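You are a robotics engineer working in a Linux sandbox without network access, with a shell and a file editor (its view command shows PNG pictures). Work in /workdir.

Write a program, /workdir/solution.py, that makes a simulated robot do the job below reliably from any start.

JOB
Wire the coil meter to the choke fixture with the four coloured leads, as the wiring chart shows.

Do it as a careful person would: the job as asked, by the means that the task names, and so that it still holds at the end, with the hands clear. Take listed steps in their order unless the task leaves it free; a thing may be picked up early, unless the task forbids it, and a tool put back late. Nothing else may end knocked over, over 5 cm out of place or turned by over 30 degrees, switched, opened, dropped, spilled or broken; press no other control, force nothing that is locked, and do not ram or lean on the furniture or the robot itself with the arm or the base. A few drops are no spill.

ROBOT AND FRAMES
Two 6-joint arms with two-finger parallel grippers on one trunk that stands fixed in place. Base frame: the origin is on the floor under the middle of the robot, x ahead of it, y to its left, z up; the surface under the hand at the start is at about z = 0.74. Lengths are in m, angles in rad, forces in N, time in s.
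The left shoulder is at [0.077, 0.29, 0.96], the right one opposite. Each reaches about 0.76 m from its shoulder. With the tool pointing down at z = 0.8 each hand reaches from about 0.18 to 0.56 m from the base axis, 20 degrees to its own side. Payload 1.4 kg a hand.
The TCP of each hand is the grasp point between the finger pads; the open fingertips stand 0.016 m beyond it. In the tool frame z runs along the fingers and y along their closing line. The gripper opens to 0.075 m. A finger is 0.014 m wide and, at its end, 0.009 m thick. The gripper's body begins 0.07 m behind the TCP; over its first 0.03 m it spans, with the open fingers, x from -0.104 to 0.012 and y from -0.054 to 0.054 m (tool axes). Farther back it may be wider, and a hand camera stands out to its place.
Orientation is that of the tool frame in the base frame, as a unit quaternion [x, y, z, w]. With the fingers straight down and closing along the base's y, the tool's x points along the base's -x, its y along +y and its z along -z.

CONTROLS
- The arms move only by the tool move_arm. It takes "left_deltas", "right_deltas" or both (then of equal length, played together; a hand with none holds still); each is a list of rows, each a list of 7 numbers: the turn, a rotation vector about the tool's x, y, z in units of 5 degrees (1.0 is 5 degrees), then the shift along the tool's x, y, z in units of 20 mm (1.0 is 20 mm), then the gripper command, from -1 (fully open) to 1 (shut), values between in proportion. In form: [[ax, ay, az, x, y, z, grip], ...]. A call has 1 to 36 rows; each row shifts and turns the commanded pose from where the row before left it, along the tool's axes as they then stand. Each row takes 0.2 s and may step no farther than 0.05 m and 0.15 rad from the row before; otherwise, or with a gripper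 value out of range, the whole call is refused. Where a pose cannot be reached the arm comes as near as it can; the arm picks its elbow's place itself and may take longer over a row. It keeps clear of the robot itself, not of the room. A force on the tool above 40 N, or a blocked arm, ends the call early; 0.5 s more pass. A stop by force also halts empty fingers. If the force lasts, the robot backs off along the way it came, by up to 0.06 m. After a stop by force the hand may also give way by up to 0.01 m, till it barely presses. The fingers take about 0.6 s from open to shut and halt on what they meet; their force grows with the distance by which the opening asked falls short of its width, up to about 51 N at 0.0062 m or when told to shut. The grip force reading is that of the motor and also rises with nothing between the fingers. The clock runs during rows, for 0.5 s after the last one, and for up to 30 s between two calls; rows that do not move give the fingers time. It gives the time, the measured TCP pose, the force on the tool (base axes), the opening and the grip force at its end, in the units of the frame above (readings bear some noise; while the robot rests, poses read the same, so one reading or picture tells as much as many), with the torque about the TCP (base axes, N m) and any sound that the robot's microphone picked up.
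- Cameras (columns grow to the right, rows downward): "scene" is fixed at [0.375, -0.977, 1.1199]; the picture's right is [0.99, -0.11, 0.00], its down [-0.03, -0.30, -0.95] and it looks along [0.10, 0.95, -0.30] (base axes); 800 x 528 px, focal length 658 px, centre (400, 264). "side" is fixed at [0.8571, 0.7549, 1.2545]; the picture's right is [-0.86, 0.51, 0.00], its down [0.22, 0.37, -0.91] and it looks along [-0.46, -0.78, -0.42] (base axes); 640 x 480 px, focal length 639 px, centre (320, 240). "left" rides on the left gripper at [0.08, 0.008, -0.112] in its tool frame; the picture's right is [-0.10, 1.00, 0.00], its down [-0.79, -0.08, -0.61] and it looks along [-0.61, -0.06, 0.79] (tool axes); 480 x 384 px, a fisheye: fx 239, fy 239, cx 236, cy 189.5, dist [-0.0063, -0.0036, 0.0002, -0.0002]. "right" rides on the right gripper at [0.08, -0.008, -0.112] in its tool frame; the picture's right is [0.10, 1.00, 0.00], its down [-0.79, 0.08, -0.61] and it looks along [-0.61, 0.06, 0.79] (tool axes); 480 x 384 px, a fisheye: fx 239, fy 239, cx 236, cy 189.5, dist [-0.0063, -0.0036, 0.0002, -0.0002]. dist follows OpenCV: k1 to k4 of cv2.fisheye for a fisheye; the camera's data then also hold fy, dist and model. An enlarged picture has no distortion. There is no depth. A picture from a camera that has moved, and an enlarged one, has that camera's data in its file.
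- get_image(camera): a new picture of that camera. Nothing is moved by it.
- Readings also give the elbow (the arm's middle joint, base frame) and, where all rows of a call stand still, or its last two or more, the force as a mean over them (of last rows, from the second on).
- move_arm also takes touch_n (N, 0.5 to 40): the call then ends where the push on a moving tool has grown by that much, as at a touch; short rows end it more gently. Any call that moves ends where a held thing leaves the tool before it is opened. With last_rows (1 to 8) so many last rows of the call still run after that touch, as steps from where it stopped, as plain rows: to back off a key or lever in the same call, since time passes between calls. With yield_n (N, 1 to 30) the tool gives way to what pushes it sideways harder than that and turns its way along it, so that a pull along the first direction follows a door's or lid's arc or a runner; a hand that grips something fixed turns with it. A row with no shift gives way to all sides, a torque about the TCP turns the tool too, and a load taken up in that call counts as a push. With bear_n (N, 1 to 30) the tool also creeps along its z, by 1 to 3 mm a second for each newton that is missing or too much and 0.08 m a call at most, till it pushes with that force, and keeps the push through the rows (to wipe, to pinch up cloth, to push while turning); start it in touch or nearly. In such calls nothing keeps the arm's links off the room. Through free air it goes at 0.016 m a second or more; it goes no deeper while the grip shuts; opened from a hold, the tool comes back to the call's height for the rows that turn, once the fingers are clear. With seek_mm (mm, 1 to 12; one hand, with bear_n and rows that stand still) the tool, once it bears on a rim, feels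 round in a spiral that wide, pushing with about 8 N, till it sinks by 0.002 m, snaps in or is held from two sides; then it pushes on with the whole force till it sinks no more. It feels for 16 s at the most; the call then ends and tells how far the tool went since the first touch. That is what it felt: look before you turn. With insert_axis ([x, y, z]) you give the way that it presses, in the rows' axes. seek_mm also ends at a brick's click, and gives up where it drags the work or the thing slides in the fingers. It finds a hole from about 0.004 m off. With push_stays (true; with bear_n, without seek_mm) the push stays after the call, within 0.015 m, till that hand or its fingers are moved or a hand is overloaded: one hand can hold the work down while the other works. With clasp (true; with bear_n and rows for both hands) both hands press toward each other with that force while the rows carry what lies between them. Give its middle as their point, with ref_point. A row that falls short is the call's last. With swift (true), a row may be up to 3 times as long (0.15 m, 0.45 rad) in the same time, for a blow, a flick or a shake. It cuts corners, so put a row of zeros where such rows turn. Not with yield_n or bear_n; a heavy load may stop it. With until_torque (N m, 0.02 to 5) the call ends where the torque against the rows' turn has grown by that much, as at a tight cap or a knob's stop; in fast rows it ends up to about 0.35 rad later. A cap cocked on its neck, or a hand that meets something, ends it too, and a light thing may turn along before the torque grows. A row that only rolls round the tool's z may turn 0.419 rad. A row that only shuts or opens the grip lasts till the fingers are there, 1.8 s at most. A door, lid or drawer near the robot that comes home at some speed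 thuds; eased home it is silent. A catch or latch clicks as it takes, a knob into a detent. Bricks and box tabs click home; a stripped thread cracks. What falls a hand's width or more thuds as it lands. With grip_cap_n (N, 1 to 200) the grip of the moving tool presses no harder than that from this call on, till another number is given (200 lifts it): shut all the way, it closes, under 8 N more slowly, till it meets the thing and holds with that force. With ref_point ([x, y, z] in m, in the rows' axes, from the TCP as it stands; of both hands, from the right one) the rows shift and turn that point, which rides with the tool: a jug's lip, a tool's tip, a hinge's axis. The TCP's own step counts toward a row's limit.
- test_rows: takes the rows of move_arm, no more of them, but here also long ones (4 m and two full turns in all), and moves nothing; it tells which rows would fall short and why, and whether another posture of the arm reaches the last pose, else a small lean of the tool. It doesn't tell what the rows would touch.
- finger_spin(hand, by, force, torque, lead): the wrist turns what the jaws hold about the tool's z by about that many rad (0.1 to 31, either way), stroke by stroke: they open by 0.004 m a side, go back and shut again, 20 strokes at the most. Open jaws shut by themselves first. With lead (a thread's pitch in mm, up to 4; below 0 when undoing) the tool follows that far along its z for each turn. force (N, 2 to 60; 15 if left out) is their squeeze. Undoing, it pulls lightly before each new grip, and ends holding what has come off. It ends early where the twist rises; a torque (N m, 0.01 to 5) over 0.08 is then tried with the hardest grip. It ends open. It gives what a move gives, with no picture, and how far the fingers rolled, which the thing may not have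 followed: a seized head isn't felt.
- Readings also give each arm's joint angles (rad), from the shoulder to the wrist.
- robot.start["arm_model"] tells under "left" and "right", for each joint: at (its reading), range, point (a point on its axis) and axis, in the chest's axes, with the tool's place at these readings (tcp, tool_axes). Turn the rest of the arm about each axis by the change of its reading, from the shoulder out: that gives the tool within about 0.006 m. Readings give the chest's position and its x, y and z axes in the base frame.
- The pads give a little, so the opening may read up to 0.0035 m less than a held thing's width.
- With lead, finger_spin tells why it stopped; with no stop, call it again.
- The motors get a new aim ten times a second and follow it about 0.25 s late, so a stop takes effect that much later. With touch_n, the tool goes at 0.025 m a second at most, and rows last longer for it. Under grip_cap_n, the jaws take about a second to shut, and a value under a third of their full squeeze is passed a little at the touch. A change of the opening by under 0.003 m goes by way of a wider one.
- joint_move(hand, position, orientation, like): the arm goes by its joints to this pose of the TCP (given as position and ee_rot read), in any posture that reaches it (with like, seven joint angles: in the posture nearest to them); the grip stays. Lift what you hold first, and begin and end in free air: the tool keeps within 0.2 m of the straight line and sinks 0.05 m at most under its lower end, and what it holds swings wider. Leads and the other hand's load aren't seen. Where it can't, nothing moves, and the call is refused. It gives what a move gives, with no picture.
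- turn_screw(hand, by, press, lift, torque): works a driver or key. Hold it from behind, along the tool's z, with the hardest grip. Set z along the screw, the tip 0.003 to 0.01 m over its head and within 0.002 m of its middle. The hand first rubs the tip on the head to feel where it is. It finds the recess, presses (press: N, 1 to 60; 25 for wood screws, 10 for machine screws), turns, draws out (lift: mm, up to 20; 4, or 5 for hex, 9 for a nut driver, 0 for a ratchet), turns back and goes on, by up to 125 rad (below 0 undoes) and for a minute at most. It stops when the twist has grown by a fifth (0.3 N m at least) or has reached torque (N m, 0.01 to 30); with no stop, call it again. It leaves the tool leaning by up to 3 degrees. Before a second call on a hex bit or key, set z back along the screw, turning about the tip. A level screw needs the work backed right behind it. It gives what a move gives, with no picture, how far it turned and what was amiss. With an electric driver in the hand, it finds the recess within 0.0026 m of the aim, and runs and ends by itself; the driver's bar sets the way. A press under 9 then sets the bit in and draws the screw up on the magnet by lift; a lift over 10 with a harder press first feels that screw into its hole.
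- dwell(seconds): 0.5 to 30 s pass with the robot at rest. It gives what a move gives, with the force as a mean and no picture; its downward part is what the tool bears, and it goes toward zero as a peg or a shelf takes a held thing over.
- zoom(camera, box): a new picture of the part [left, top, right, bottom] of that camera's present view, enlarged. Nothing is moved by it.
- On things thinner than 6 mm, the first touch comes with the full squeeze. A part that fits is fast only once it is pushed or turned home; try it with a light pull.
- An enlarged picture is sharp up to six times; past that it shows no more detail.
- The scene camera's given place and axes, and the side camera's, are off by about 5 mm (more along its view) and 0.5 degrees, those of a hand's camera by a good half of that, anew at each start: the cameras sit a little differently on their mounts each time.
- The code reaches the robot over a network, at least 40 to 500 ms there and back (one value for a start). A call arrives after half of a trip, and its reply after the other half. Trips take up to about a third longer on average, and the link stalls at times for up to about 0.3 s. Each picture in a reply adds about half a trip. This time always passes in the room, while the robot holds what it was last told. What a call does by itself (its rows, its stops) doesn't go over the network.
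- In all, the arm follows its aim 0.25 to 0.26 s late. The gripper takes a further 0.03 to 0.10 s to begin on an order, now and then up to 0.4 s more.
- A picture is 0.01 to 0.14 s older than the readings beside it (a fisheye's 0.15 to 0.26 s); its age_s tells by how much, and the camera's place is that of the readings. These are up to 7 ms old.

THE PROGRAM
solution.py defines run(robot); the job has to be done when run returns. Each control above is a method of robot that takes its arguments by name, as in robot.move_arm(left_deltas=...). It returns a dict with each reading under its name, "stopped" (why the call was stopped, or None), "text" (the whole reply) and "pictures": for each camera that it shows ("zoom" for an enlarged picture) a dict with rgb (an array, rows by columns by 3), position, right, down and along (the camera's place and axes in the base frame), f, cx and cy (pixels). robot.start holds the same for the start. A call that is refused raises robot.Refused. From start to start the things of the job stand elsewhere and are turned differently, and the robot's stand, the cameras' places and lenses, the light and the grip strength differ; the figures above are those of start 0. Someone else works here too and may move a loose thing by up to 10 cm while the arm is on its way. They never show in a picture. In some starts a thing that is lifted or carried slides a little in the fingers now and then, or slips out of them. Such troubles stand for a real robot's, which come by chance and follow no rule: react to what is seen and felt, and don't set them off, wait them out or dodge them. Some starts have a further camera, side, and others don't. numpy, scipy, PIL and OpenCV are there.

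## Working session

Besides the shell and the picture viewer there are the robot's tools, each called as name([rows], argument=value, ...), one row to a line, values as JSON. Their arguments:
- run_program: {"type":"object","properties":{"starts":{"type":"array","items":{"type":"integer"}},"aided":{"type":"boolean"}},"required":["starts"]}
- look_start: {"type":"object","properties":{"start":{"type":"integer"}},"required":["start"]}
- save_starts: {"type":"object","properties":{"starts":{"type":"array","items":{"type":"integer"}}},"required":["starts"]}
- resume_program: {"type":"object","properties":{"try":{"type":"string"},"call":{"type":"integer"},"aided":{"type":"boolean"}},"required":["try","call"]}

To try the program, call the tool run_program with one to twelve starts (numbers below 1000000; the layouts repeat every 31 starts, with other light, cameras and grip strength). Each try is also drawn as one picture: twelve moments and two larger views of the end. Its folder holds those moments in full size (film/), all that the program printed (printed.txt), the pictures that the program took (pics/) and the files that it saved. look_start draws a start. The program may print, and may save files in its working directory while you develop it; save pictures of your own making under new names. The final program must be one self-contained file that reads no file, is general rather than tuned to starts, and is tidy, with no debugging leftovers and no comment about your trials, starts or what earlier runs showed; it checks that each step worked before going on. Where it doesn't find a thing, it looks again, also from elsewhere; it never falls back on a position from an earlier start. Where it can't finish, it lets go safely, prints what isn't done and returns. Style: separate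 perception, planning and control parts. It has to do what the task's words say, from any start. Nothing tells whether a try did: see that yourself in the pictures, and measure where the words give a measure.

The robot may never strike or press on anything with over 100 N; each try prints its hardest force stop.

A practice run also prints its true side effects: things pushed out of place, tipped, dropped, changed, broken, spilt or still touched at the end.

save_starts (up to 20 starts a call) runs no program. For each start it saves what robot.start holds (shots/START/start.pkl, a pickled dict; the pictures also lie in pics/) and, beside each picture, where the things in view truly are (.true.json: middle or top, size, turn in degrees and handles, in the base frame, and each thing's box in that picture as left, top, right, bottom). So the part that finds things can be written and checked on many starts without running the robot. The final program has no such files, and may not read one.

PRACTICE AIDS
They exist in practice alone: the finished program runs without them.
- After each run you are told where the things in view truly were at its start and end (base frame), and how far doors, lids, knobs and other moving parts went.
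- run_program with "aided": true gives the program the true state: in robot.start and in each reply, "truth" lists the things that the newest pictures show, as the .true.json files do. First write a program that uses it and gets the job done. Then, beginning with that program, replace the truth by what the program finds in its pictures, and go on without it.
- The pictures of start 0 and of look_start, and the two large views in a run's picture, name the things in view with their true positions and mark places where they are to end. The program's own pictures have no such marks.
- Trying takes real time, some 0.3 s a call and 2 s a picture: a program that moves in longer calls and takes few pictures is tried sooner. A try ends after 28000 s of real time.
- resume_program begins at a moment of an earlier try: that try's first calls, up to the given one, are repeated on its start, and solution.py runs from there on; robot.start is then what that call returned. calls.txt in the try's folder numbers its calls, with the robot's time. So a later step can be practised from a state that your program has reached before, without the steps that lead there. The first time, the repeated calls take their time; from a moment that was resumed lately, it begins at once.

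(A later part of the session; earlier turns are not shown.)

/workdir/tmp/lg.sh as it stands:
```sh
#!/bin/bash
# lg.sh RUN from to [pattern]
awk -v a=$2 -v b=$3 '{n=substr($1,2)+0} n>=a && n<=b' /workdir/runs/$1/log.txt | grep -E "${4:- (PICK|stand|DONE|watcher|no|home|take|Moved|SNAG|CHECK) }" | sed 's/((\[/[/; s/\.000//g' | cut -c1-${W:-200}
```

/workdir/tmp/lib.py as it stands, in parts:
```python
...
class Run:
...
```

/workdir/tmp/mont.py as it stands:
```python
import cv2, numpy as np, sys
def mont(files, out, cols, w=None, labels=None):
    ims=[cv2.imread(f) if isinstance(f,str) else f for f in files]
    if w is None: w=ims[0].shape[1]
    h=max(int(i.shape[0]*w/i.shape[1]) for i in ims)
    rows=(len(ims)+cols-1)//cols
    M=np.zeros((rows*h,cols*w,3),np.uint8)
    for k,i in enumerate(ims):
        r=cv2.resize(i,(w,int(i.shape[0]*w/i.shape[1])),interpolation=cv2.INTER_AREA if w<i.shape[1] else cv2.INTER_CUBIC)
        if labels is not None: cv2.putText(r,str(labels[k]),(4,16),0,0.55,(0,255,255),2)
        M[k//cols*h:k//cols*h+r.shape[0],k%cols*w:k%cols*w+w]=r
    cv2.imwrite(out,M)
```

View /workdir/runs/022_start14/film.png

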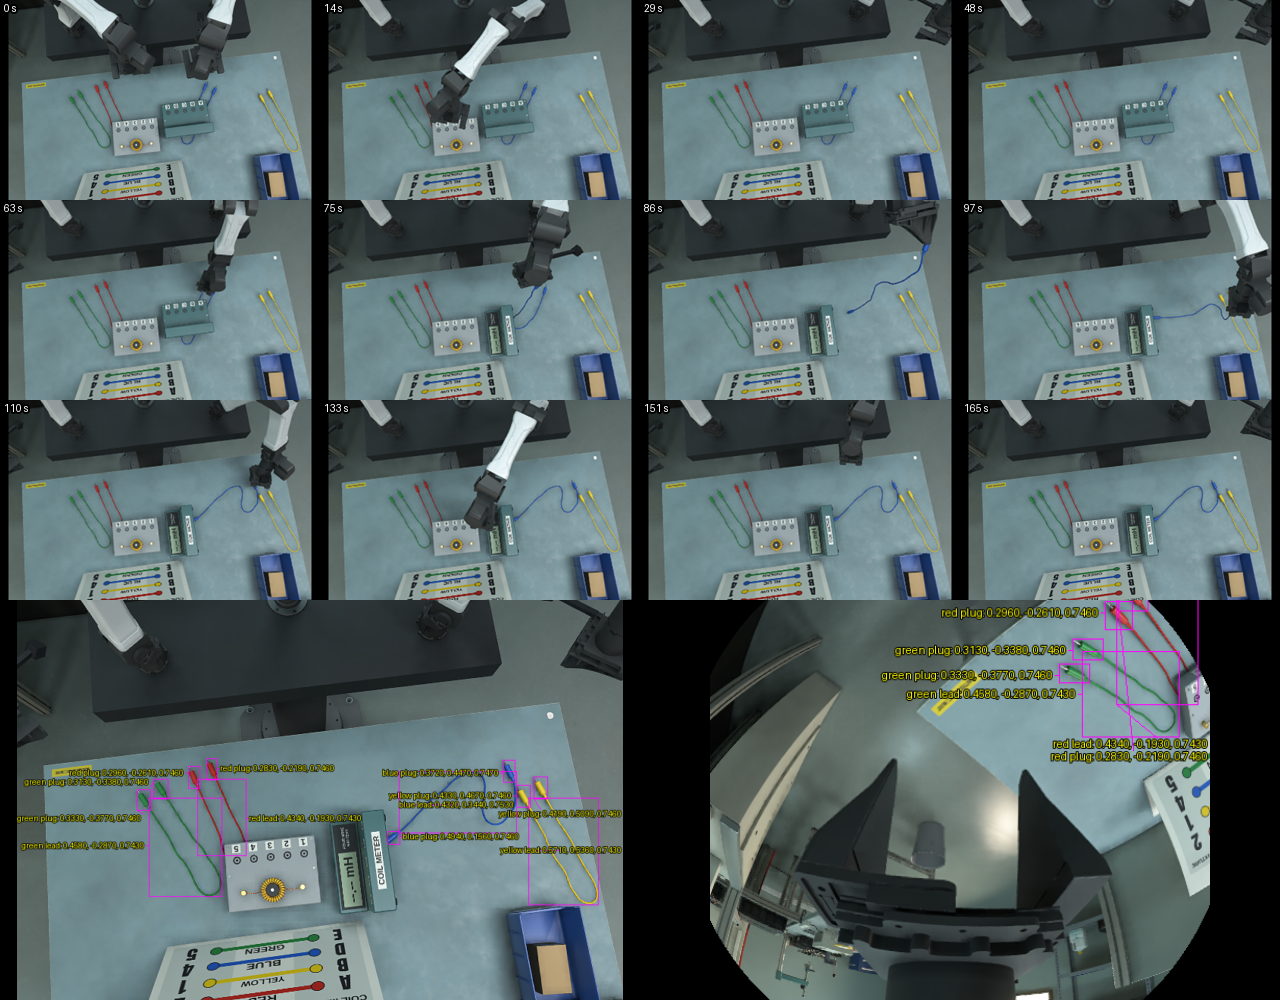

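```bash
cd /workdir; ls runs/022_start14/pics | tail -40; ls runs/022_start14/film; sed -n 1,60p src/p20_panels.py; cat tmp/m.py
```

```text
080_zoom.json
080_zoom.png
082_left.json
082_left.png
084_zoom.json
084_zoom.png
085_left.json
085_left.png
088_zoom.json
088_zoom.png
089_left.json
089_left.png
091_zoom.json
091_zoom.png
092_left.json
092_left.png
095_zoom.json
095_zoom.png
096_left.json
096_left.png
098_zoom.json
098_zoom.png
099_left.json
099_left.png
102_zoom.json
102_zoom.png
103_left.json
103_left.png
105_zoom.json
105_zoom.png
106_left.json
106_left.png
109_zoom.json
109_zoom.png
110_left.json
110_left.png
112_zoom.json
112_zoom.png
113_left.json
113_left.png
00_0s.png
01_14s.png
02_29s.png
03_48s.png
04_63s.png
05_75s.png
06_86s.png
07_97s.png
08_110s.png
09_133s.png
10_151s.png
11_165s.png


# ======================================================================
# Perception: letters and digits
# ======================================================================

def glyph_shape(ink):
    blurred = cv2.GaussianBlur(np.asarray(ink, np.float32), (0, 0), 0.6).ravel()
    return unit(blurred - blurred.mean())


def font(*rows):
    return {name: glyph_shape([[".+#".index(c) for c in row.split()[i]] for row in rows])
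            for i, name in enumerate("ABCDE12345")}


LABEL_FONT = font(
    "...##... ######.. ..+###+. #####+.. #######+ ..+##... .+####+. .+####+. ....##+. .######.",
    "..+##+.. #######. .######+ #######. #######+ +####... +######+ +######+ ...+##+. +##+++#.",
    "..####.. ##...+#+ +#+...## ##...##+ ##...... #+.##... ##+..+## +#+..### ...###+. +#+.....",
    "..#++#.. ##...+#+ ##...... ##....## ##...... ...##... .....+## .....+#+ ..##+#+. +#+.....",
    "..#+.#.. ##+++##. ##...... ##....## ##++.++. ...##... .....##+ ...+###. .+#.+#+. +######.",
    ".+#..#+. ######+. ##...... ##....## #######. ...##... ....###. ...+###. .+#.+#+. ###++###",
    ".##++##. ##...+#+ ##...... ##....## ##+++++. ...##... ..+##+.. .....##+ ##..+#+. .....+##",
    ".######. ##....## ##....++ ##....## ##...... ...##... .+##.... .+....## ######## ......##",
    "+#+..+#+ ##....## +##...## ##...##+ ##...... ...##... +##..... ##+..+## ++++###+ ##+..+##",
    "##....## #######+ .######. #######. ######## +++####+ ######## +######+ .....#+. +######+",
    "##....## ######+. ..+###.. #####+.. ######## ######## ######## ..####+. .....#+. .+####..")
CHART_FONT = font(
    ".+####+. +#####+. .+####+. +#####+. +######+ ...+#### .+####+. .+####+. ...####. +######+",
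    ".+####+. #######+ +######+ +######+ +######+ +####### +######+ +######+ ..#####. +######+",
    ".######. ###..##+ ###..### +##..### +###.... ######## ###+.### ###..### ..#####. +##.....",
    ".##+###. ###..##+ ###..### +##..### +###.... ...##### ###..### +++..### .+##+##. +#####+.",
    ".##++##. #######. ###..... +##..### +####++. ...##### ....+##+ ...+###+ .##++##. +######+",
    ".##++##. #######. ###..... +##..### +######+ ...##### ....###. ...####. .##.+##. +##..###",
    "+##+.##+ ###..##+ ###..... +##..### +###+... ...##### ..+###.. .....### +##.+##. .....###",
    "+###+##+ ###..### ###..### +##..### +###.... ...##### .+###... ###..### ###+###+ ###..###",
    "+######+ ###..##+ ###..### +##+.### +###.... ...##### .###.... ###..### ######## ###.+###",
    "###..### #######+ +######+ +######+ +######+ ...##### ######## +######+ ....###. +######+",
    "+#+..+## +#####+. .+####+. +#####+. +######+ ...##### ######## .+####+. ....+##. .+####+.")


def read_glyph(patch, shapes, names):
    """Likeness, from -1 to 1, of the dark mark amid a light upright patch to each name."""
    dark, light = np.percentile(patch, [3, 85])
    ink = np.clip((light - patch) / max(light - dark, 1.0), 0, 1).astype(np.float32)
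    count, _, stats, middles = cv2.connectedComponentsWithStats(np.uint8(ink > 0.45))
    if count < 2 or dark > 0.8 * light:
        return np.zeros(len(names))
    off_centre = np.linalg.norm(middles[1:] / patch.shape[::-1] - 0.5, axis=1)
    left, top, width, height, _ = stats[1 + np.argmax(stats[1:, 4] * np.exp(-12 * off_centre ** 2))]
    mark = cv2.resize(ink[top:top + height, left:left + width], (8, 11),
                      interpolation=cv2.INTER_AREA)
    return np.array([glyph_shape(mark) @ shapes[name] for name in names])


# ======================================================================
# Perception: the meter and the fixture
# ======================================================================

from lib import *
T=[]
a=sys.argv[1:]; sc=.8
if '.' in a[-1]: sc=float(a.pop())
for x in a:
    if ':' in x: name,x=x.split(':'); R=Run(name if '_' in name else name.replace('s','_start'))
    n=min((k for k in R.files if k>=int(x)),default=max(R.files)); im=R.img(n); cv2.putText(im,f'{name} {n}',(5,25),0,.8,(255,0,255),2); T.append(cv2.resize(im,None,fx=sc,fy=sc,interpolation=cv2.INTER_AREA))
mont(T,'/workdir/tmp/a.png',4 if sc>.7 else 6 if sc<.6 else 5)
```

View /workdir/runs/022_start1/film.png

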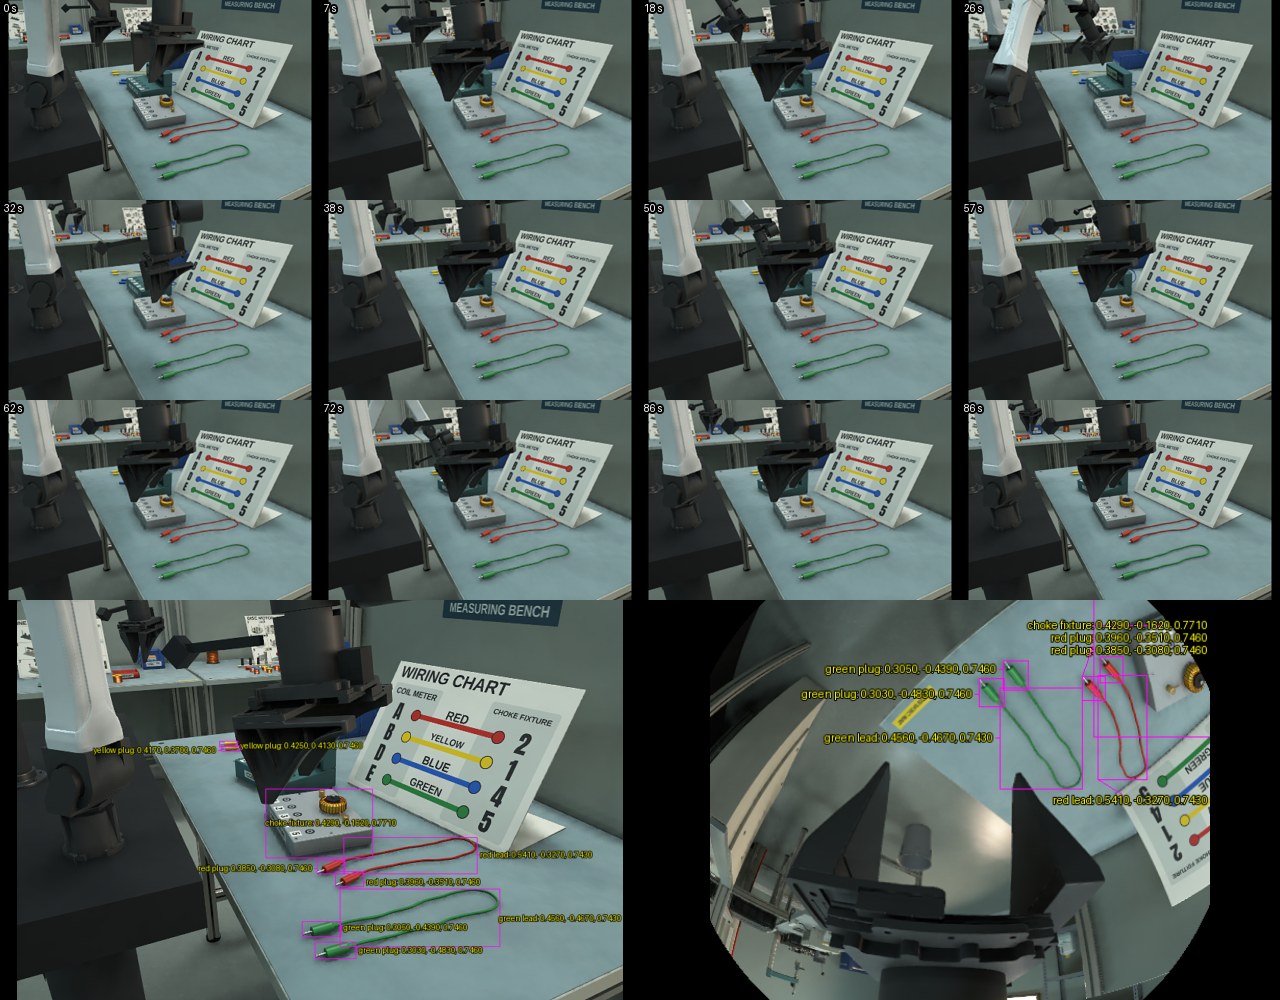

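```bash
cd /workdir/tmp; sed -n 60,100p ../src/p20_panels.py; grep -n "record\|observe" ../runs/022_start1/log.txt | head -0; python - <<'E'
from lib import *
for n in ('022_start1','022_start14','022_start20','022_start24'):
    R=Run(n); print(n, sorted(R.files))
E
```

```text
BENCH = 0.74
SOCKET_PITCH = 0.036
LABEL_X, LABEL_HALF = -0.025, 0.009
BOX_FRONT, BOX_BACK, BOX_HALF = -0.0375, 0.1075, 0.098

# A box's frame: origin in the middle socket, x to its back, y to its left, z up.
# plate is the depth of its name plate's middle; parts are (low, high) corners of what stands on it.
BoxKind = namedtuple("BoxKind", "name sockets top plate parts")
METER = BoxKind("meter", "ABCDE", BENCH + 0.048, 0.023,
                (((0.0675, -BOX_HALF, 0), (BOX_BACK, BOX_HALF, 0.06)),))
FIXTURE = BoxKind("fixture", "12345", BENCH + 0.034, 0.016,
                  (((0.04, -0.072, 0), (0.1, 0.072, 0.03)),))
KINDS = (METER, FIXTURE)


def socket_place(index):
    return np.array([0.0, (2 - index) * SOCKET_PITCH, 0.0])


def nearest_foot(box, point):
    """The point of a box's footprint that is nearest to a point."""
    x, y, _ = box.local(point)
    return box.apply([np.clip(x, BOX_FRONT, BOX_BACK), np.clip(y, -BOX_HALF, BOX_HALF), BENCH - box.p[2]])


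def panel_edges():
    """Edges of the labels and socket rings: points, tangents, and the way to the light side."""
    edges = []
    for index in range(5):
        socket = socket_place(index)
        for out in map(bearing, np.arange(4) * np.pi / 2):
            along = np.cross(UP, out)
            edges += [(socket + [LABEL_X, 0, 0] + LABEL_HALF * out + s * along, along, -out)
                      for s in np.linspace(-0.0065, 0.0065, 6)]
        for radius, side, count in ((0.0085, 1, 24), (0.00525, -1, 12)):
            edges += [(socket + radius * out, np.cross(UP, out), side * out)
                      for out in map(bearing, np.arange(count) * 2 * np.pi / count)]
    return np.array(edges).transpose(1, 0, 2)


022_start1 [1, 2, 3, 4, 5, 6, 9, 11, 13, 15, 18, 20, 22, 24, 27, 28, 30, 32, 34, 50, 51, 52, 54, 55]
022_start14 [1, 2, 3, 4, 5, 6, 9, 11, 13, 15, 18, 20, 22, 24, 27, 28, 30, 32, 34, 63, 64, 66, 67, 69, 70, 72, 73, 75, 76, 78, 79, 81, 82, 84, 85, 87, 88, 90, 91]
022_start20 [1, 2, 3, 4, 5, 6, 9, 11, 13, 15, 18, 20, 22, 24, 27, 28, 30, 32, 34, 40, 42, 43, 46, 47, 49, 51, 53, 84, 85, 86, 88, 89, 90]
022_start24 [1, 2, 3, 4, 5, 6, 9, 11, 13, 15, 18, 20, 22, 24, 25, 27, 28, 30, 32, 34, 40, 42, 43, 45, 46, 48, 50, 52, 83, 84, 85, 87, 88, 89]
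```

```bash
cd /workdir/tmp; python m.py 022s1:13 15 27 52 022s14:13 15 27 64 022s20:22 24 46 85 022s24:22 24 45 87 0.8
```

```text
(no output)
```

View /workdir/tmp/a.png

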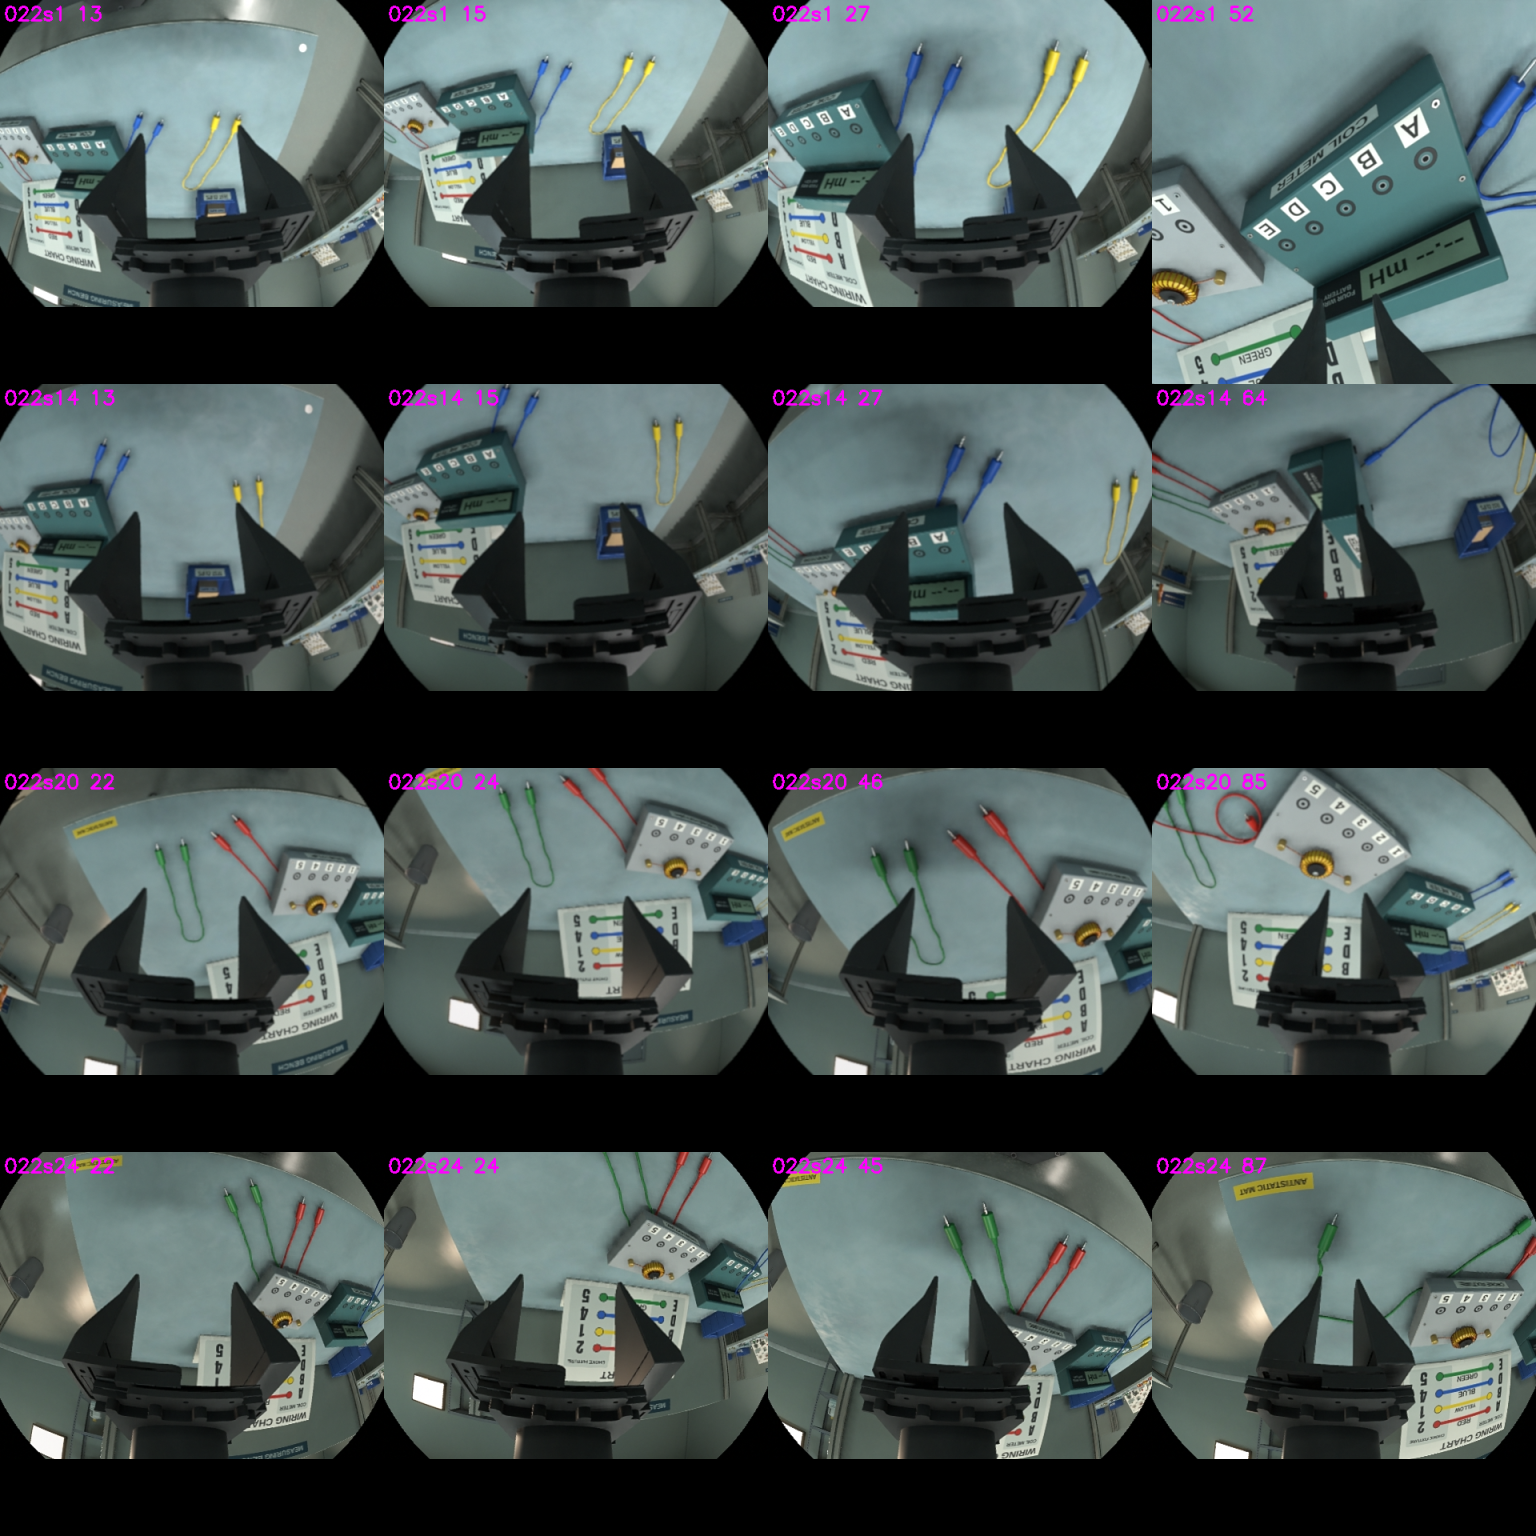

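```bash
cd /workdir/tmp; for s in 14 1 3 20; do echo == 019 $s; W=140 ./lg.sh 019_start$s 20 900 " (TUG|DRAW|SNAG|HOLD) "; done; for s in 14 1 ; do echo == 020 $s; W=140 ./lg.sh 020_start$s 20 900 " (TUG|DRAW|SNAG|HOLD) ";  echo == 021 $s; W=140 ./lg.sh 021_start$s 20 900 " (TUG|DRAW|SNAG|HOLD) "; done; for s in 3 15 9 29 7; do echo == 022 $s; W=140 ./lg.sh 022_start$s 20 900 " (TUG|DRAW|SNAG|HOLD) " | head -14; done
```

```text
== 019 14
#28 57s DRAW blue ([0.382 0.263 0.746] (0.209 False -0.022) [0.321 0.494 0.746])
#36 75s TUG 23.5 [0.376 0.258 0.771]
#37 77s TUG 48.9 [0.385 0.293 0.778]
#38 79s TUG 43.5 [0.365 0.341 0.777]
#39 81s TUG 42.4 [0.345 0.385 0.778]
#40 83s TUG 44.1 [0.326 0.427 0.776]
#41 85s TUG 50.0 [0.304 0.472 0.775]
#80 147s DRAW red ([0.308 -0.263 0.746] (0.209 False 0.022) [0.369 -0.486 0.746])
#89 166s TUG 7.6 [0.310 -0.268 0.772]
#90 168s TUG 26.1 [0.337 -0.307 0.777]
#91 170s TUG 40.6 [0.360 -0.344 0.779]
#92 172s TUG 50.5 [0.371 -0.376 0.779]
#93 174s TUG 46.7 [0.370 -0.419 0.778]
#94 176s TUG 52.0 [0.376 -0.464 0.777]
== 019 1
== 019 3
#31 55s DRAW blue ([0.444 0.302 0.745] (0.209 False -0.022) [0.371 0.497 0.746])
#39 72s TUG 23.5 [0.435 0.295 0.771]
#40 73s TUG 46.2 [0.438 0.315 0.775]
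#41 75s TUG 47.4 [0.419 0.355 0.776]
#42 77s TUG 47.8 [0.395 0.392 0.776]
#43 79s TUG 49.9 [0.368 0.430 0.775]
#44 81s TUG 53.8 [0.349 0.469 0.776]
== 019 20
#28 53s DRAW blue ([0.333 0.233 0.745] (0.209 False -0.022) [0.321 0.450 0.746])
#36 68s TUG 18.1 [0.337 0.231 0.773]
#37 70s TUG 39.3 [0.351 0.270 0.780]
#38 72s TUG 46.2 [0.354 0.317 0.784]
#39 74s TUG 39.7 [0.342 0.363 0.783]
#40 76s TUG 40.1 [0.330 0.400 0.781]
#41 78s TUG 47.8 [0.315 0.433 0.779]
#56 103s DRAW red ([0.327 -0.376 0.745] (0.209 False 0.022) [0.298 -0.551 0.746])
#64 120s TUG 20.1 [0.321 -0.372 0.772]
#65 122s TUG 26.9 [0.312 -0.412 0.772]
#66 124s TUG 31.7 [0.297 -0.453 0.774]
#67 126s TUG 40.4 [0.286 -0.486 0.774]
#68 128s TUG 54.1 [0.270 -0.528 0.774]
== 020 14
#28 52s DRAW blue ([0.384 0.264 0.746] (0.209 False -0.022) [0.322 0.495 0.746])
#35 68s HOLD right [0.437 0.026 0.804]
#37 73s HOLD right [0.438 0.026 0.804]
#41 84s TUG 24.2 [0.377 0.259 0.772] [3.7 -6.0 -5.5]
#42 86s TUG 54.5 [0.382 0.282 0.777] [7.2 -12.1 -8.9]
#56 116s DRAW red ([0.310 -0.263 0.746] (0.209 False 0.022) [0.371 -0.485 0.746])
#64 132s HOLD left [0.488 -0.016 0.790]
#66 138s HOLD left [0.489 -0.017 0.790]
#71 151s TUG 7.4 [0.312 -0.267 0.770] [1.1 1.4 -0.9]
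#72 153s TUG 23.9 [0.337 -0.306 0.776] [3.1 2.2 0.3]
#73 155s TUG 40.8 [0.362 -0.343 0.781] [4.5 7.4 -2.8]
#74 157s TUG 57.4 [0.377 -0.370 0.781] [6.9 14.3 -3.9]
#75 159s TUG 78.9 [0.387 -0.389 0.781] [8.2 17.4 -3.0]
#76 161s TUG 71.1 [0.374 -0.441 0.776] [5.1 14.2 -2.1]
== 021 14
#28 57s DRAW blue ([0.384 0.262 0.746] (0.419 False -0.022) [0.368 0.326 0.746]) [0.444 0.194 0.740]
#36 75s TUG 7.8 [0.376 0.239 0.789] [1.9 -1.9 -5.5] 23.9
#37 77s TUG 6.6 [0.396 0.231 0.833] [0.6 1.4 -1.6] 11.4
#38 79s TUG 12.3 [0.416 0.219 0.866] [-1.2 1.9 -2.7] 11.4
#39 82s TUG 21.0 [0.419 0.217 0.903] [2.4 2.1 -6.5] 11.4
#40 84s TUG 22.0 [0.420 0.216 0.951] [1.8 0.9 -7.2] 11.4
#41 86s TUG 22.0 [0.421 0.215 1] [1.7 -0.1 -7.8] 11.4
#42 88s TUG 22.8 [0.421 0.215 1.048] [-0.5 0.5 -9.0] 11.4
#59 118s DRAW red ([0.307 -0.264 0.746] (0.419 False 0.022) [0.338 -0.274 0.746]) [0.486 -0.184 0.740]
== 020 1
#28 42s DRAW blue ([0.432 0.249 0.745] (0.209 False -0.022) [0.311 0.438 0.746])
#35 53s HOLD right [0.424 -0.031 0.804]
#37 58s HOLD right [0.423 -0.032 0.804]
#42 68s TUG 25.3 [0.422 0.238 0.773] [4.6 -3.4 -3.6]
#43 70s TUG 43.4 [0.414 0.268 0.777] [5.8 -5.2 -3.6]
#44 72s TUG 46.2 [0.383 0.306 0.778] [6.4 -7.9 -3.7]
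#45 74s TUG 3.4 [0.326 0.371 0.776] [0.700 0.800 -0.400]
#46 75s TUG 2.6 [0.298 0.413 0.778] [0.800 -0.900 0]
#47 77s TUG 3.0 [0.270 0.458 0.780] [0.400 -0.900 0.300]
== 021 1
#28 47s DRAW blue ([0.433 0.249 0.744] (0.419 False -0.022) [0.397 0.313 0.746]) [0.538 0.166 0.740]
#36 62s TUG 8.6 [0.430 0.224 0.788] [0.100 0.200 0.800] 24.1
#37 64s TUG 12.1 [0.451 0.209 0.819] [-0.6 -0.1 -2.2] 24.1
#38 65s TUG 24.8 [0.474 0.196 0.836] [-1.2 0.1 -2.4] 22.6
#39 67s TUG 37.2 [0.492 0.183 0.851] [-0.7 0.3 -6.9] 23.8
#40 69s TUG 40.8 [0.502 0.183 0.891] [0.9 0.0 -7.2] 23.8
#41 71s TUG 37.1 [0.505 0.184 0.943] [-1.5 -0.2 -8.3] 23.9
#42 72s TUG 35.7 [0.506 0.182 0.983] [-1.1 0.4 -10.5] 23.8
#43 74s TUG 50.0 [0.507 0.182 1.020] [5.6 -1.1 -8.0] 23.8
== 022 3
#31 51s DRAW blue [0.522 0.212 0.740]
#39 62s TUG 5.6 [0.431 0.256 0.796] [0.8 0.5 -2.5] 10.8
#40 64s TUG 27.2 [0.452 0.242 0.827] [-0.7 -1.0 -7.0] 10.9
#41 66s TUG 35.8 [0.479 0.227 0.865] [-0.2 -0.1 -8.1] 10.7
#42 68s TUG 33.5 [0.487 0.228 0.922] [2.1 0.6 -8.5] 10.8
#43 70s TUG 36.7 [0.489 0.228 0.975] [2.2 0.2 -8.3] 10.8
#44 72s TUG 36.8 [0.492 0.227 1.033] [2.1 0.3 -8.1] 10.9
#45 74s TUG 36.2 [0.494 0.225 1.093] [1.7 -0.1 -7.7] 10.9
#46 76s TUG 3.8 [0.499 0.224 1.186] [-0.100 -0.500 -0.300] 10.8
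#47 78s TUG 5.9 [0.501 0.222 1.248] [1.200 -0.200 1.200] 10.8
#48 80s TUG 8.4 [0.5 0.2 1.3] [-0.700 -0.200 -0.300] 10.8
#49 81s TUG 5.2 [0.463 0.268 1.299] [0.400 -0.600 -0.200] 10.8
#50 83s TUG 4.1 [0.425 0.313 1.295] [1.0 -1.2 2.7] 10.8
#51 85s TUG 5.3 [0.390 0.357 1.288] [-0.300 -0.300 -0.800] 11.0
== 022 15
#28 41s DRAW blue [0.414 0.152 0.740]
#36 51s TUG 6.7 [0.313 0.209 0.801] [0.300 1.100 -0.600] 10.9
#37 52s TUG 10.0 [0.345 0.194 0.838] [-0.3 -0.7 -5.0] 10.9
#38 54s TUG 31.9 [0.371 0.177 0.859] [1.7 0.1 -8.3] 10.9
#39 55s TUG 25.3 [0.378 0.173 0.919] [-0.2 0.0 -6.7] 11.0
#40 57s TUG 22.7 [0.384 0.173 0.977] [1.9 -0.3 -6.0] 11.0
#41 59s TUG 18.4 [0.386 0.170 1.033] [-0.7 0.2 -5.7] 11.0
#42 61s TUG 10.9 [0.390 0.165 1.099] [1.7 -0.5 -1.0] 11.0
#43 62s TUG 3.8 [0.391 0.166 1.167] [-0.200 -0.200 -0.800] 11.0
#44 64s TUG 3.9 [0.392 0.165 1.222] [-0.100 -0.500 -0.100] 11.0
#45 66s TUG 2.6 [0.393 0.165 1.284] [-1.2 0.4 -2.9] 11.0
#46 67s TUG 3.1 [0.4 0.2 1.3] [0.400 -0.900 0.600] 11.0
#47 68s TUG 2.8 [0.382 0.244 1.297] [1.3 -1.3 1.7] 11.0
#48 70s TUG 3.6 [0.373 0.305 1.289] [0.200 -0.200 0.500] 11.0
== 022 9
#27 39s DRAW red [0.392 -0.318 0.740]
#35 50s TUG 3.7 [0.323 -0.372 0.799] [1.7 -0.2 -0.7] 11.0
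#36 52s TUG 8.5 [0.351 -0.347 0.848] [0.4 0.2 -4.0] 11.0
#37 54s TUG 13.7 [0.367 -0.332 0.890] [4.5 -0.8 -5.1] 11.0
#38 56s TUG 18.1 [0.367 -0.334 0.943] [2.2 0.4 -7.6] 11.2
#39 58s TUG 18.9 [0.368 -0.334 1.005] [2.1 -0.5 -5.9] 11.2
#40 60s TUG 17.8 [0.371 -0.334 1.065] [-1.2 -1.0 -9.0] 11.2
#41 62s TUG 24.1 [0.368 -0.331 1.119] [0.2 -0.9 -4.7] 11.2
#42 64s TUG 3.2 [0.374 -0.335 1.199] [-0.7 -1.0 -1.4] 11.2
#43 65s TUG 4.7 [0.374 -0.334 1.258] [0.1 -0.8 -1.6] 11.2
#44 67s TUG 5.0 [0.4 -0.3 1.3] [-0.300 0.800 1.200] 11.2
#45 69s TUG 4.3 [0.373 -0.405 1.298] [0.100 0.900 0.300] 11.2
#46 70s TUG 4.2 [0.373 -0.462 1.290] [-0.5 -0.3 -2.8] 11.2
#47 72s TUG 3.0 [0.382 -0.493 1.263] [-1.3 -0.3 0.6] 11.2
== 022 29
#27 43s DRAW red [0.468 -0.156 0.740]
#35 53s TUG 3.9 [0.372 -0.174 0.799] [1.1 0.6 -1.6] 11.3
#36 54s TUG 11.9 [0.403 -0.171 0.840] [-1.6 -1.1 -3.8] 11.3
#37 56s TUG 27.8 [0.427 -0.170 0.874] [-2.7 -1.5 -7.2] 11.3
#38 58s TUG 32.3 [0.429 -0.170 0.926] [0.8 -0.7 -9.1] 11.3
#39 60s TUG 28.2 [0.434 -0.168 0.984] [0.8 0.1 -7.2] 11.3
#40 62s TUG 24.9 [0.436 -0.167 1.047] [-3.4 -1.9 -10.6] 11.3
#41 64s TUG 28.7 [0.437 -0.163 1.102] [-0.7 -1.9 -9.6] 11.3
#42 66s TUG 30.5 [0.436 -0.161 1.153] [2.1 1.3 -5.4] 11.3
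#43 67s TUG 9.0 [0.442 -0.160 1.229] [-1.2 0.0 -3.1] 11.3
#44 69s TUG 2.3 [0.443 -0.160 1.296] [-0.500 -0.200 0.200] 11.3
#45 71s TUG 3.6 [0.4 -0.2 1.3] [0.400 0.200 0.900] 11.3
#46 72s TUG 2.8 [0.402 -0.255 1.296] [1.0 0.1 1.9] 11.3
#47 74s TUG 3.1 [0.375 -0.315 1.288] [0.600 -0.500 0.900] 11.3
== 022 7
#28 47s DRAW blue [0.514 0.192 0.740]
#36 57s TUG 6.6 [0.417 0.224 0.799] [0.2 0.5 -1.9] 11.1
#37 58s TUG 0.741 [0.458 0.210 0.848] [-1.4 0.2 -0.5] 11.1
#38 60s TUG 2.3 [0.489 0.200 0.896] [-1.100 1.200 -0.500] 11.1
#39 62s TUG 1.876 [0.490 0.200 0.952] [3.2 -0.7 0.7] 11.1
#40 64s TUG 3.2 [0.492 0.200 1.007] [-0.600 -0.100 -0.400] 11.1
#41 66s TUG 6.0 [0.492 0.202 1.065] [0 0 0] 11.1
#42 68s TUG 5.5 [0.491 0.202 1.125] [-0.500 0.600 -0.400] 11.1
#43 69s TUG 3.6 [0.490 0.201 1.187] [-0.5 1.2 -1.4] 11.1
#44 71s TUG 2.5 [0.492 0.199 1.236] [2.5 -1.0 4.6] 11.1
#45 73s TUG 6.5 [0.5 0.2 1.3] [-1.8 0.4 -1.7] 11.1
#46 74s TUG 5.4 [0.458 0.245 1.300] [1 -0.800 0.600] 11.1
#47 76s TUG 3.5 [0.423 0.291 1.296] [1.2 0.1 1.4] 11.1
#48 78s TUG 1.958 [0.388 0.338 1.291] [0.600 0.100 0.900] 11.1
```

```bash
cd /workdir/tmp; for s in 3 15 9 29 24 20; do ls ../runs/022_start$s/film | tr '\n' ' '; echo; grep -i "sound\|thud\|heard\|click" ../runs/022_start$s/log.txt | cut -c1-250 | head -5; done; python - <<'E'
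import cv2,glob,numpy as np
T=[]
for s,ts in ((3,(60,78)),(15,(50,64)),(9,(52,66)),(29,(54,70)),(24,(84,108)),(20,(96,116))):
    fs=[f for f in sorted(glob.glob(f'../runs/022_start{s}/film/*.png')) if ts[0]<=int(f.split('_')[-1][:-5])<=ts[1]]
    for f in fs[:2]:
        im=cv2.imread(f); im=cv2.resize(im,(520,343)); cv2.putText(im,f'{s} '+f.split('/')[-1],(5,25),0,.8,(255,0,255),2); T.append(im)
while len(T)%3: T.append(T[0]*0)
cv2.imwrite('a.png',np.vstack([np.hstack(T[i:i+3]) for i in range(0,len(T),3)]))
E
```

```text
00_0s.png 01_14s.png 02_21s.png 03_37s.png 04_51s.png 05_62s.png 06_68s.png 07_80s.png 08_90s.png 09_102s.png 10_109s.png 11_121s.png 
00_0s.png 01_12s.png 02_17s.png 03_32s.png 04_38s.png 05_51s.png 06_57s.png 07_68s.png 08_75s.png 09_87s.png 10_92s.png 11_103s.png 
00_0s.png 01_12s.png 02_18s.png 03_34s.png 04_45s.png 05_50s.png 06_62s.png 07_67s.png 08_79s.png 09_92s.png 10_97s.png 11_105s.png 
00_0s.png 01_15s.png 02_21s.png 03_37s.png 04_43s.png 05_56s.png 06_62s.png 07_74s.png 08_81s.png 09_94s.png 10_101s.png 11_109s.png 
00_0s.png 01_14s.png 02_30s.png 03_45s.png 04_56s.png 05_67s.png 06_78s.png 07_89s.png 08_101s.png 09_116s.png 10_129s.png 11_140s.png 
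00_0s.png 01_15s.png 02_31s.png 03_45s.png 04_58s.png 05_73s.png 06_86s.png 07_98s.png 08_111s.png 09_125s.png 10_141s.png 11_153s.png 
```

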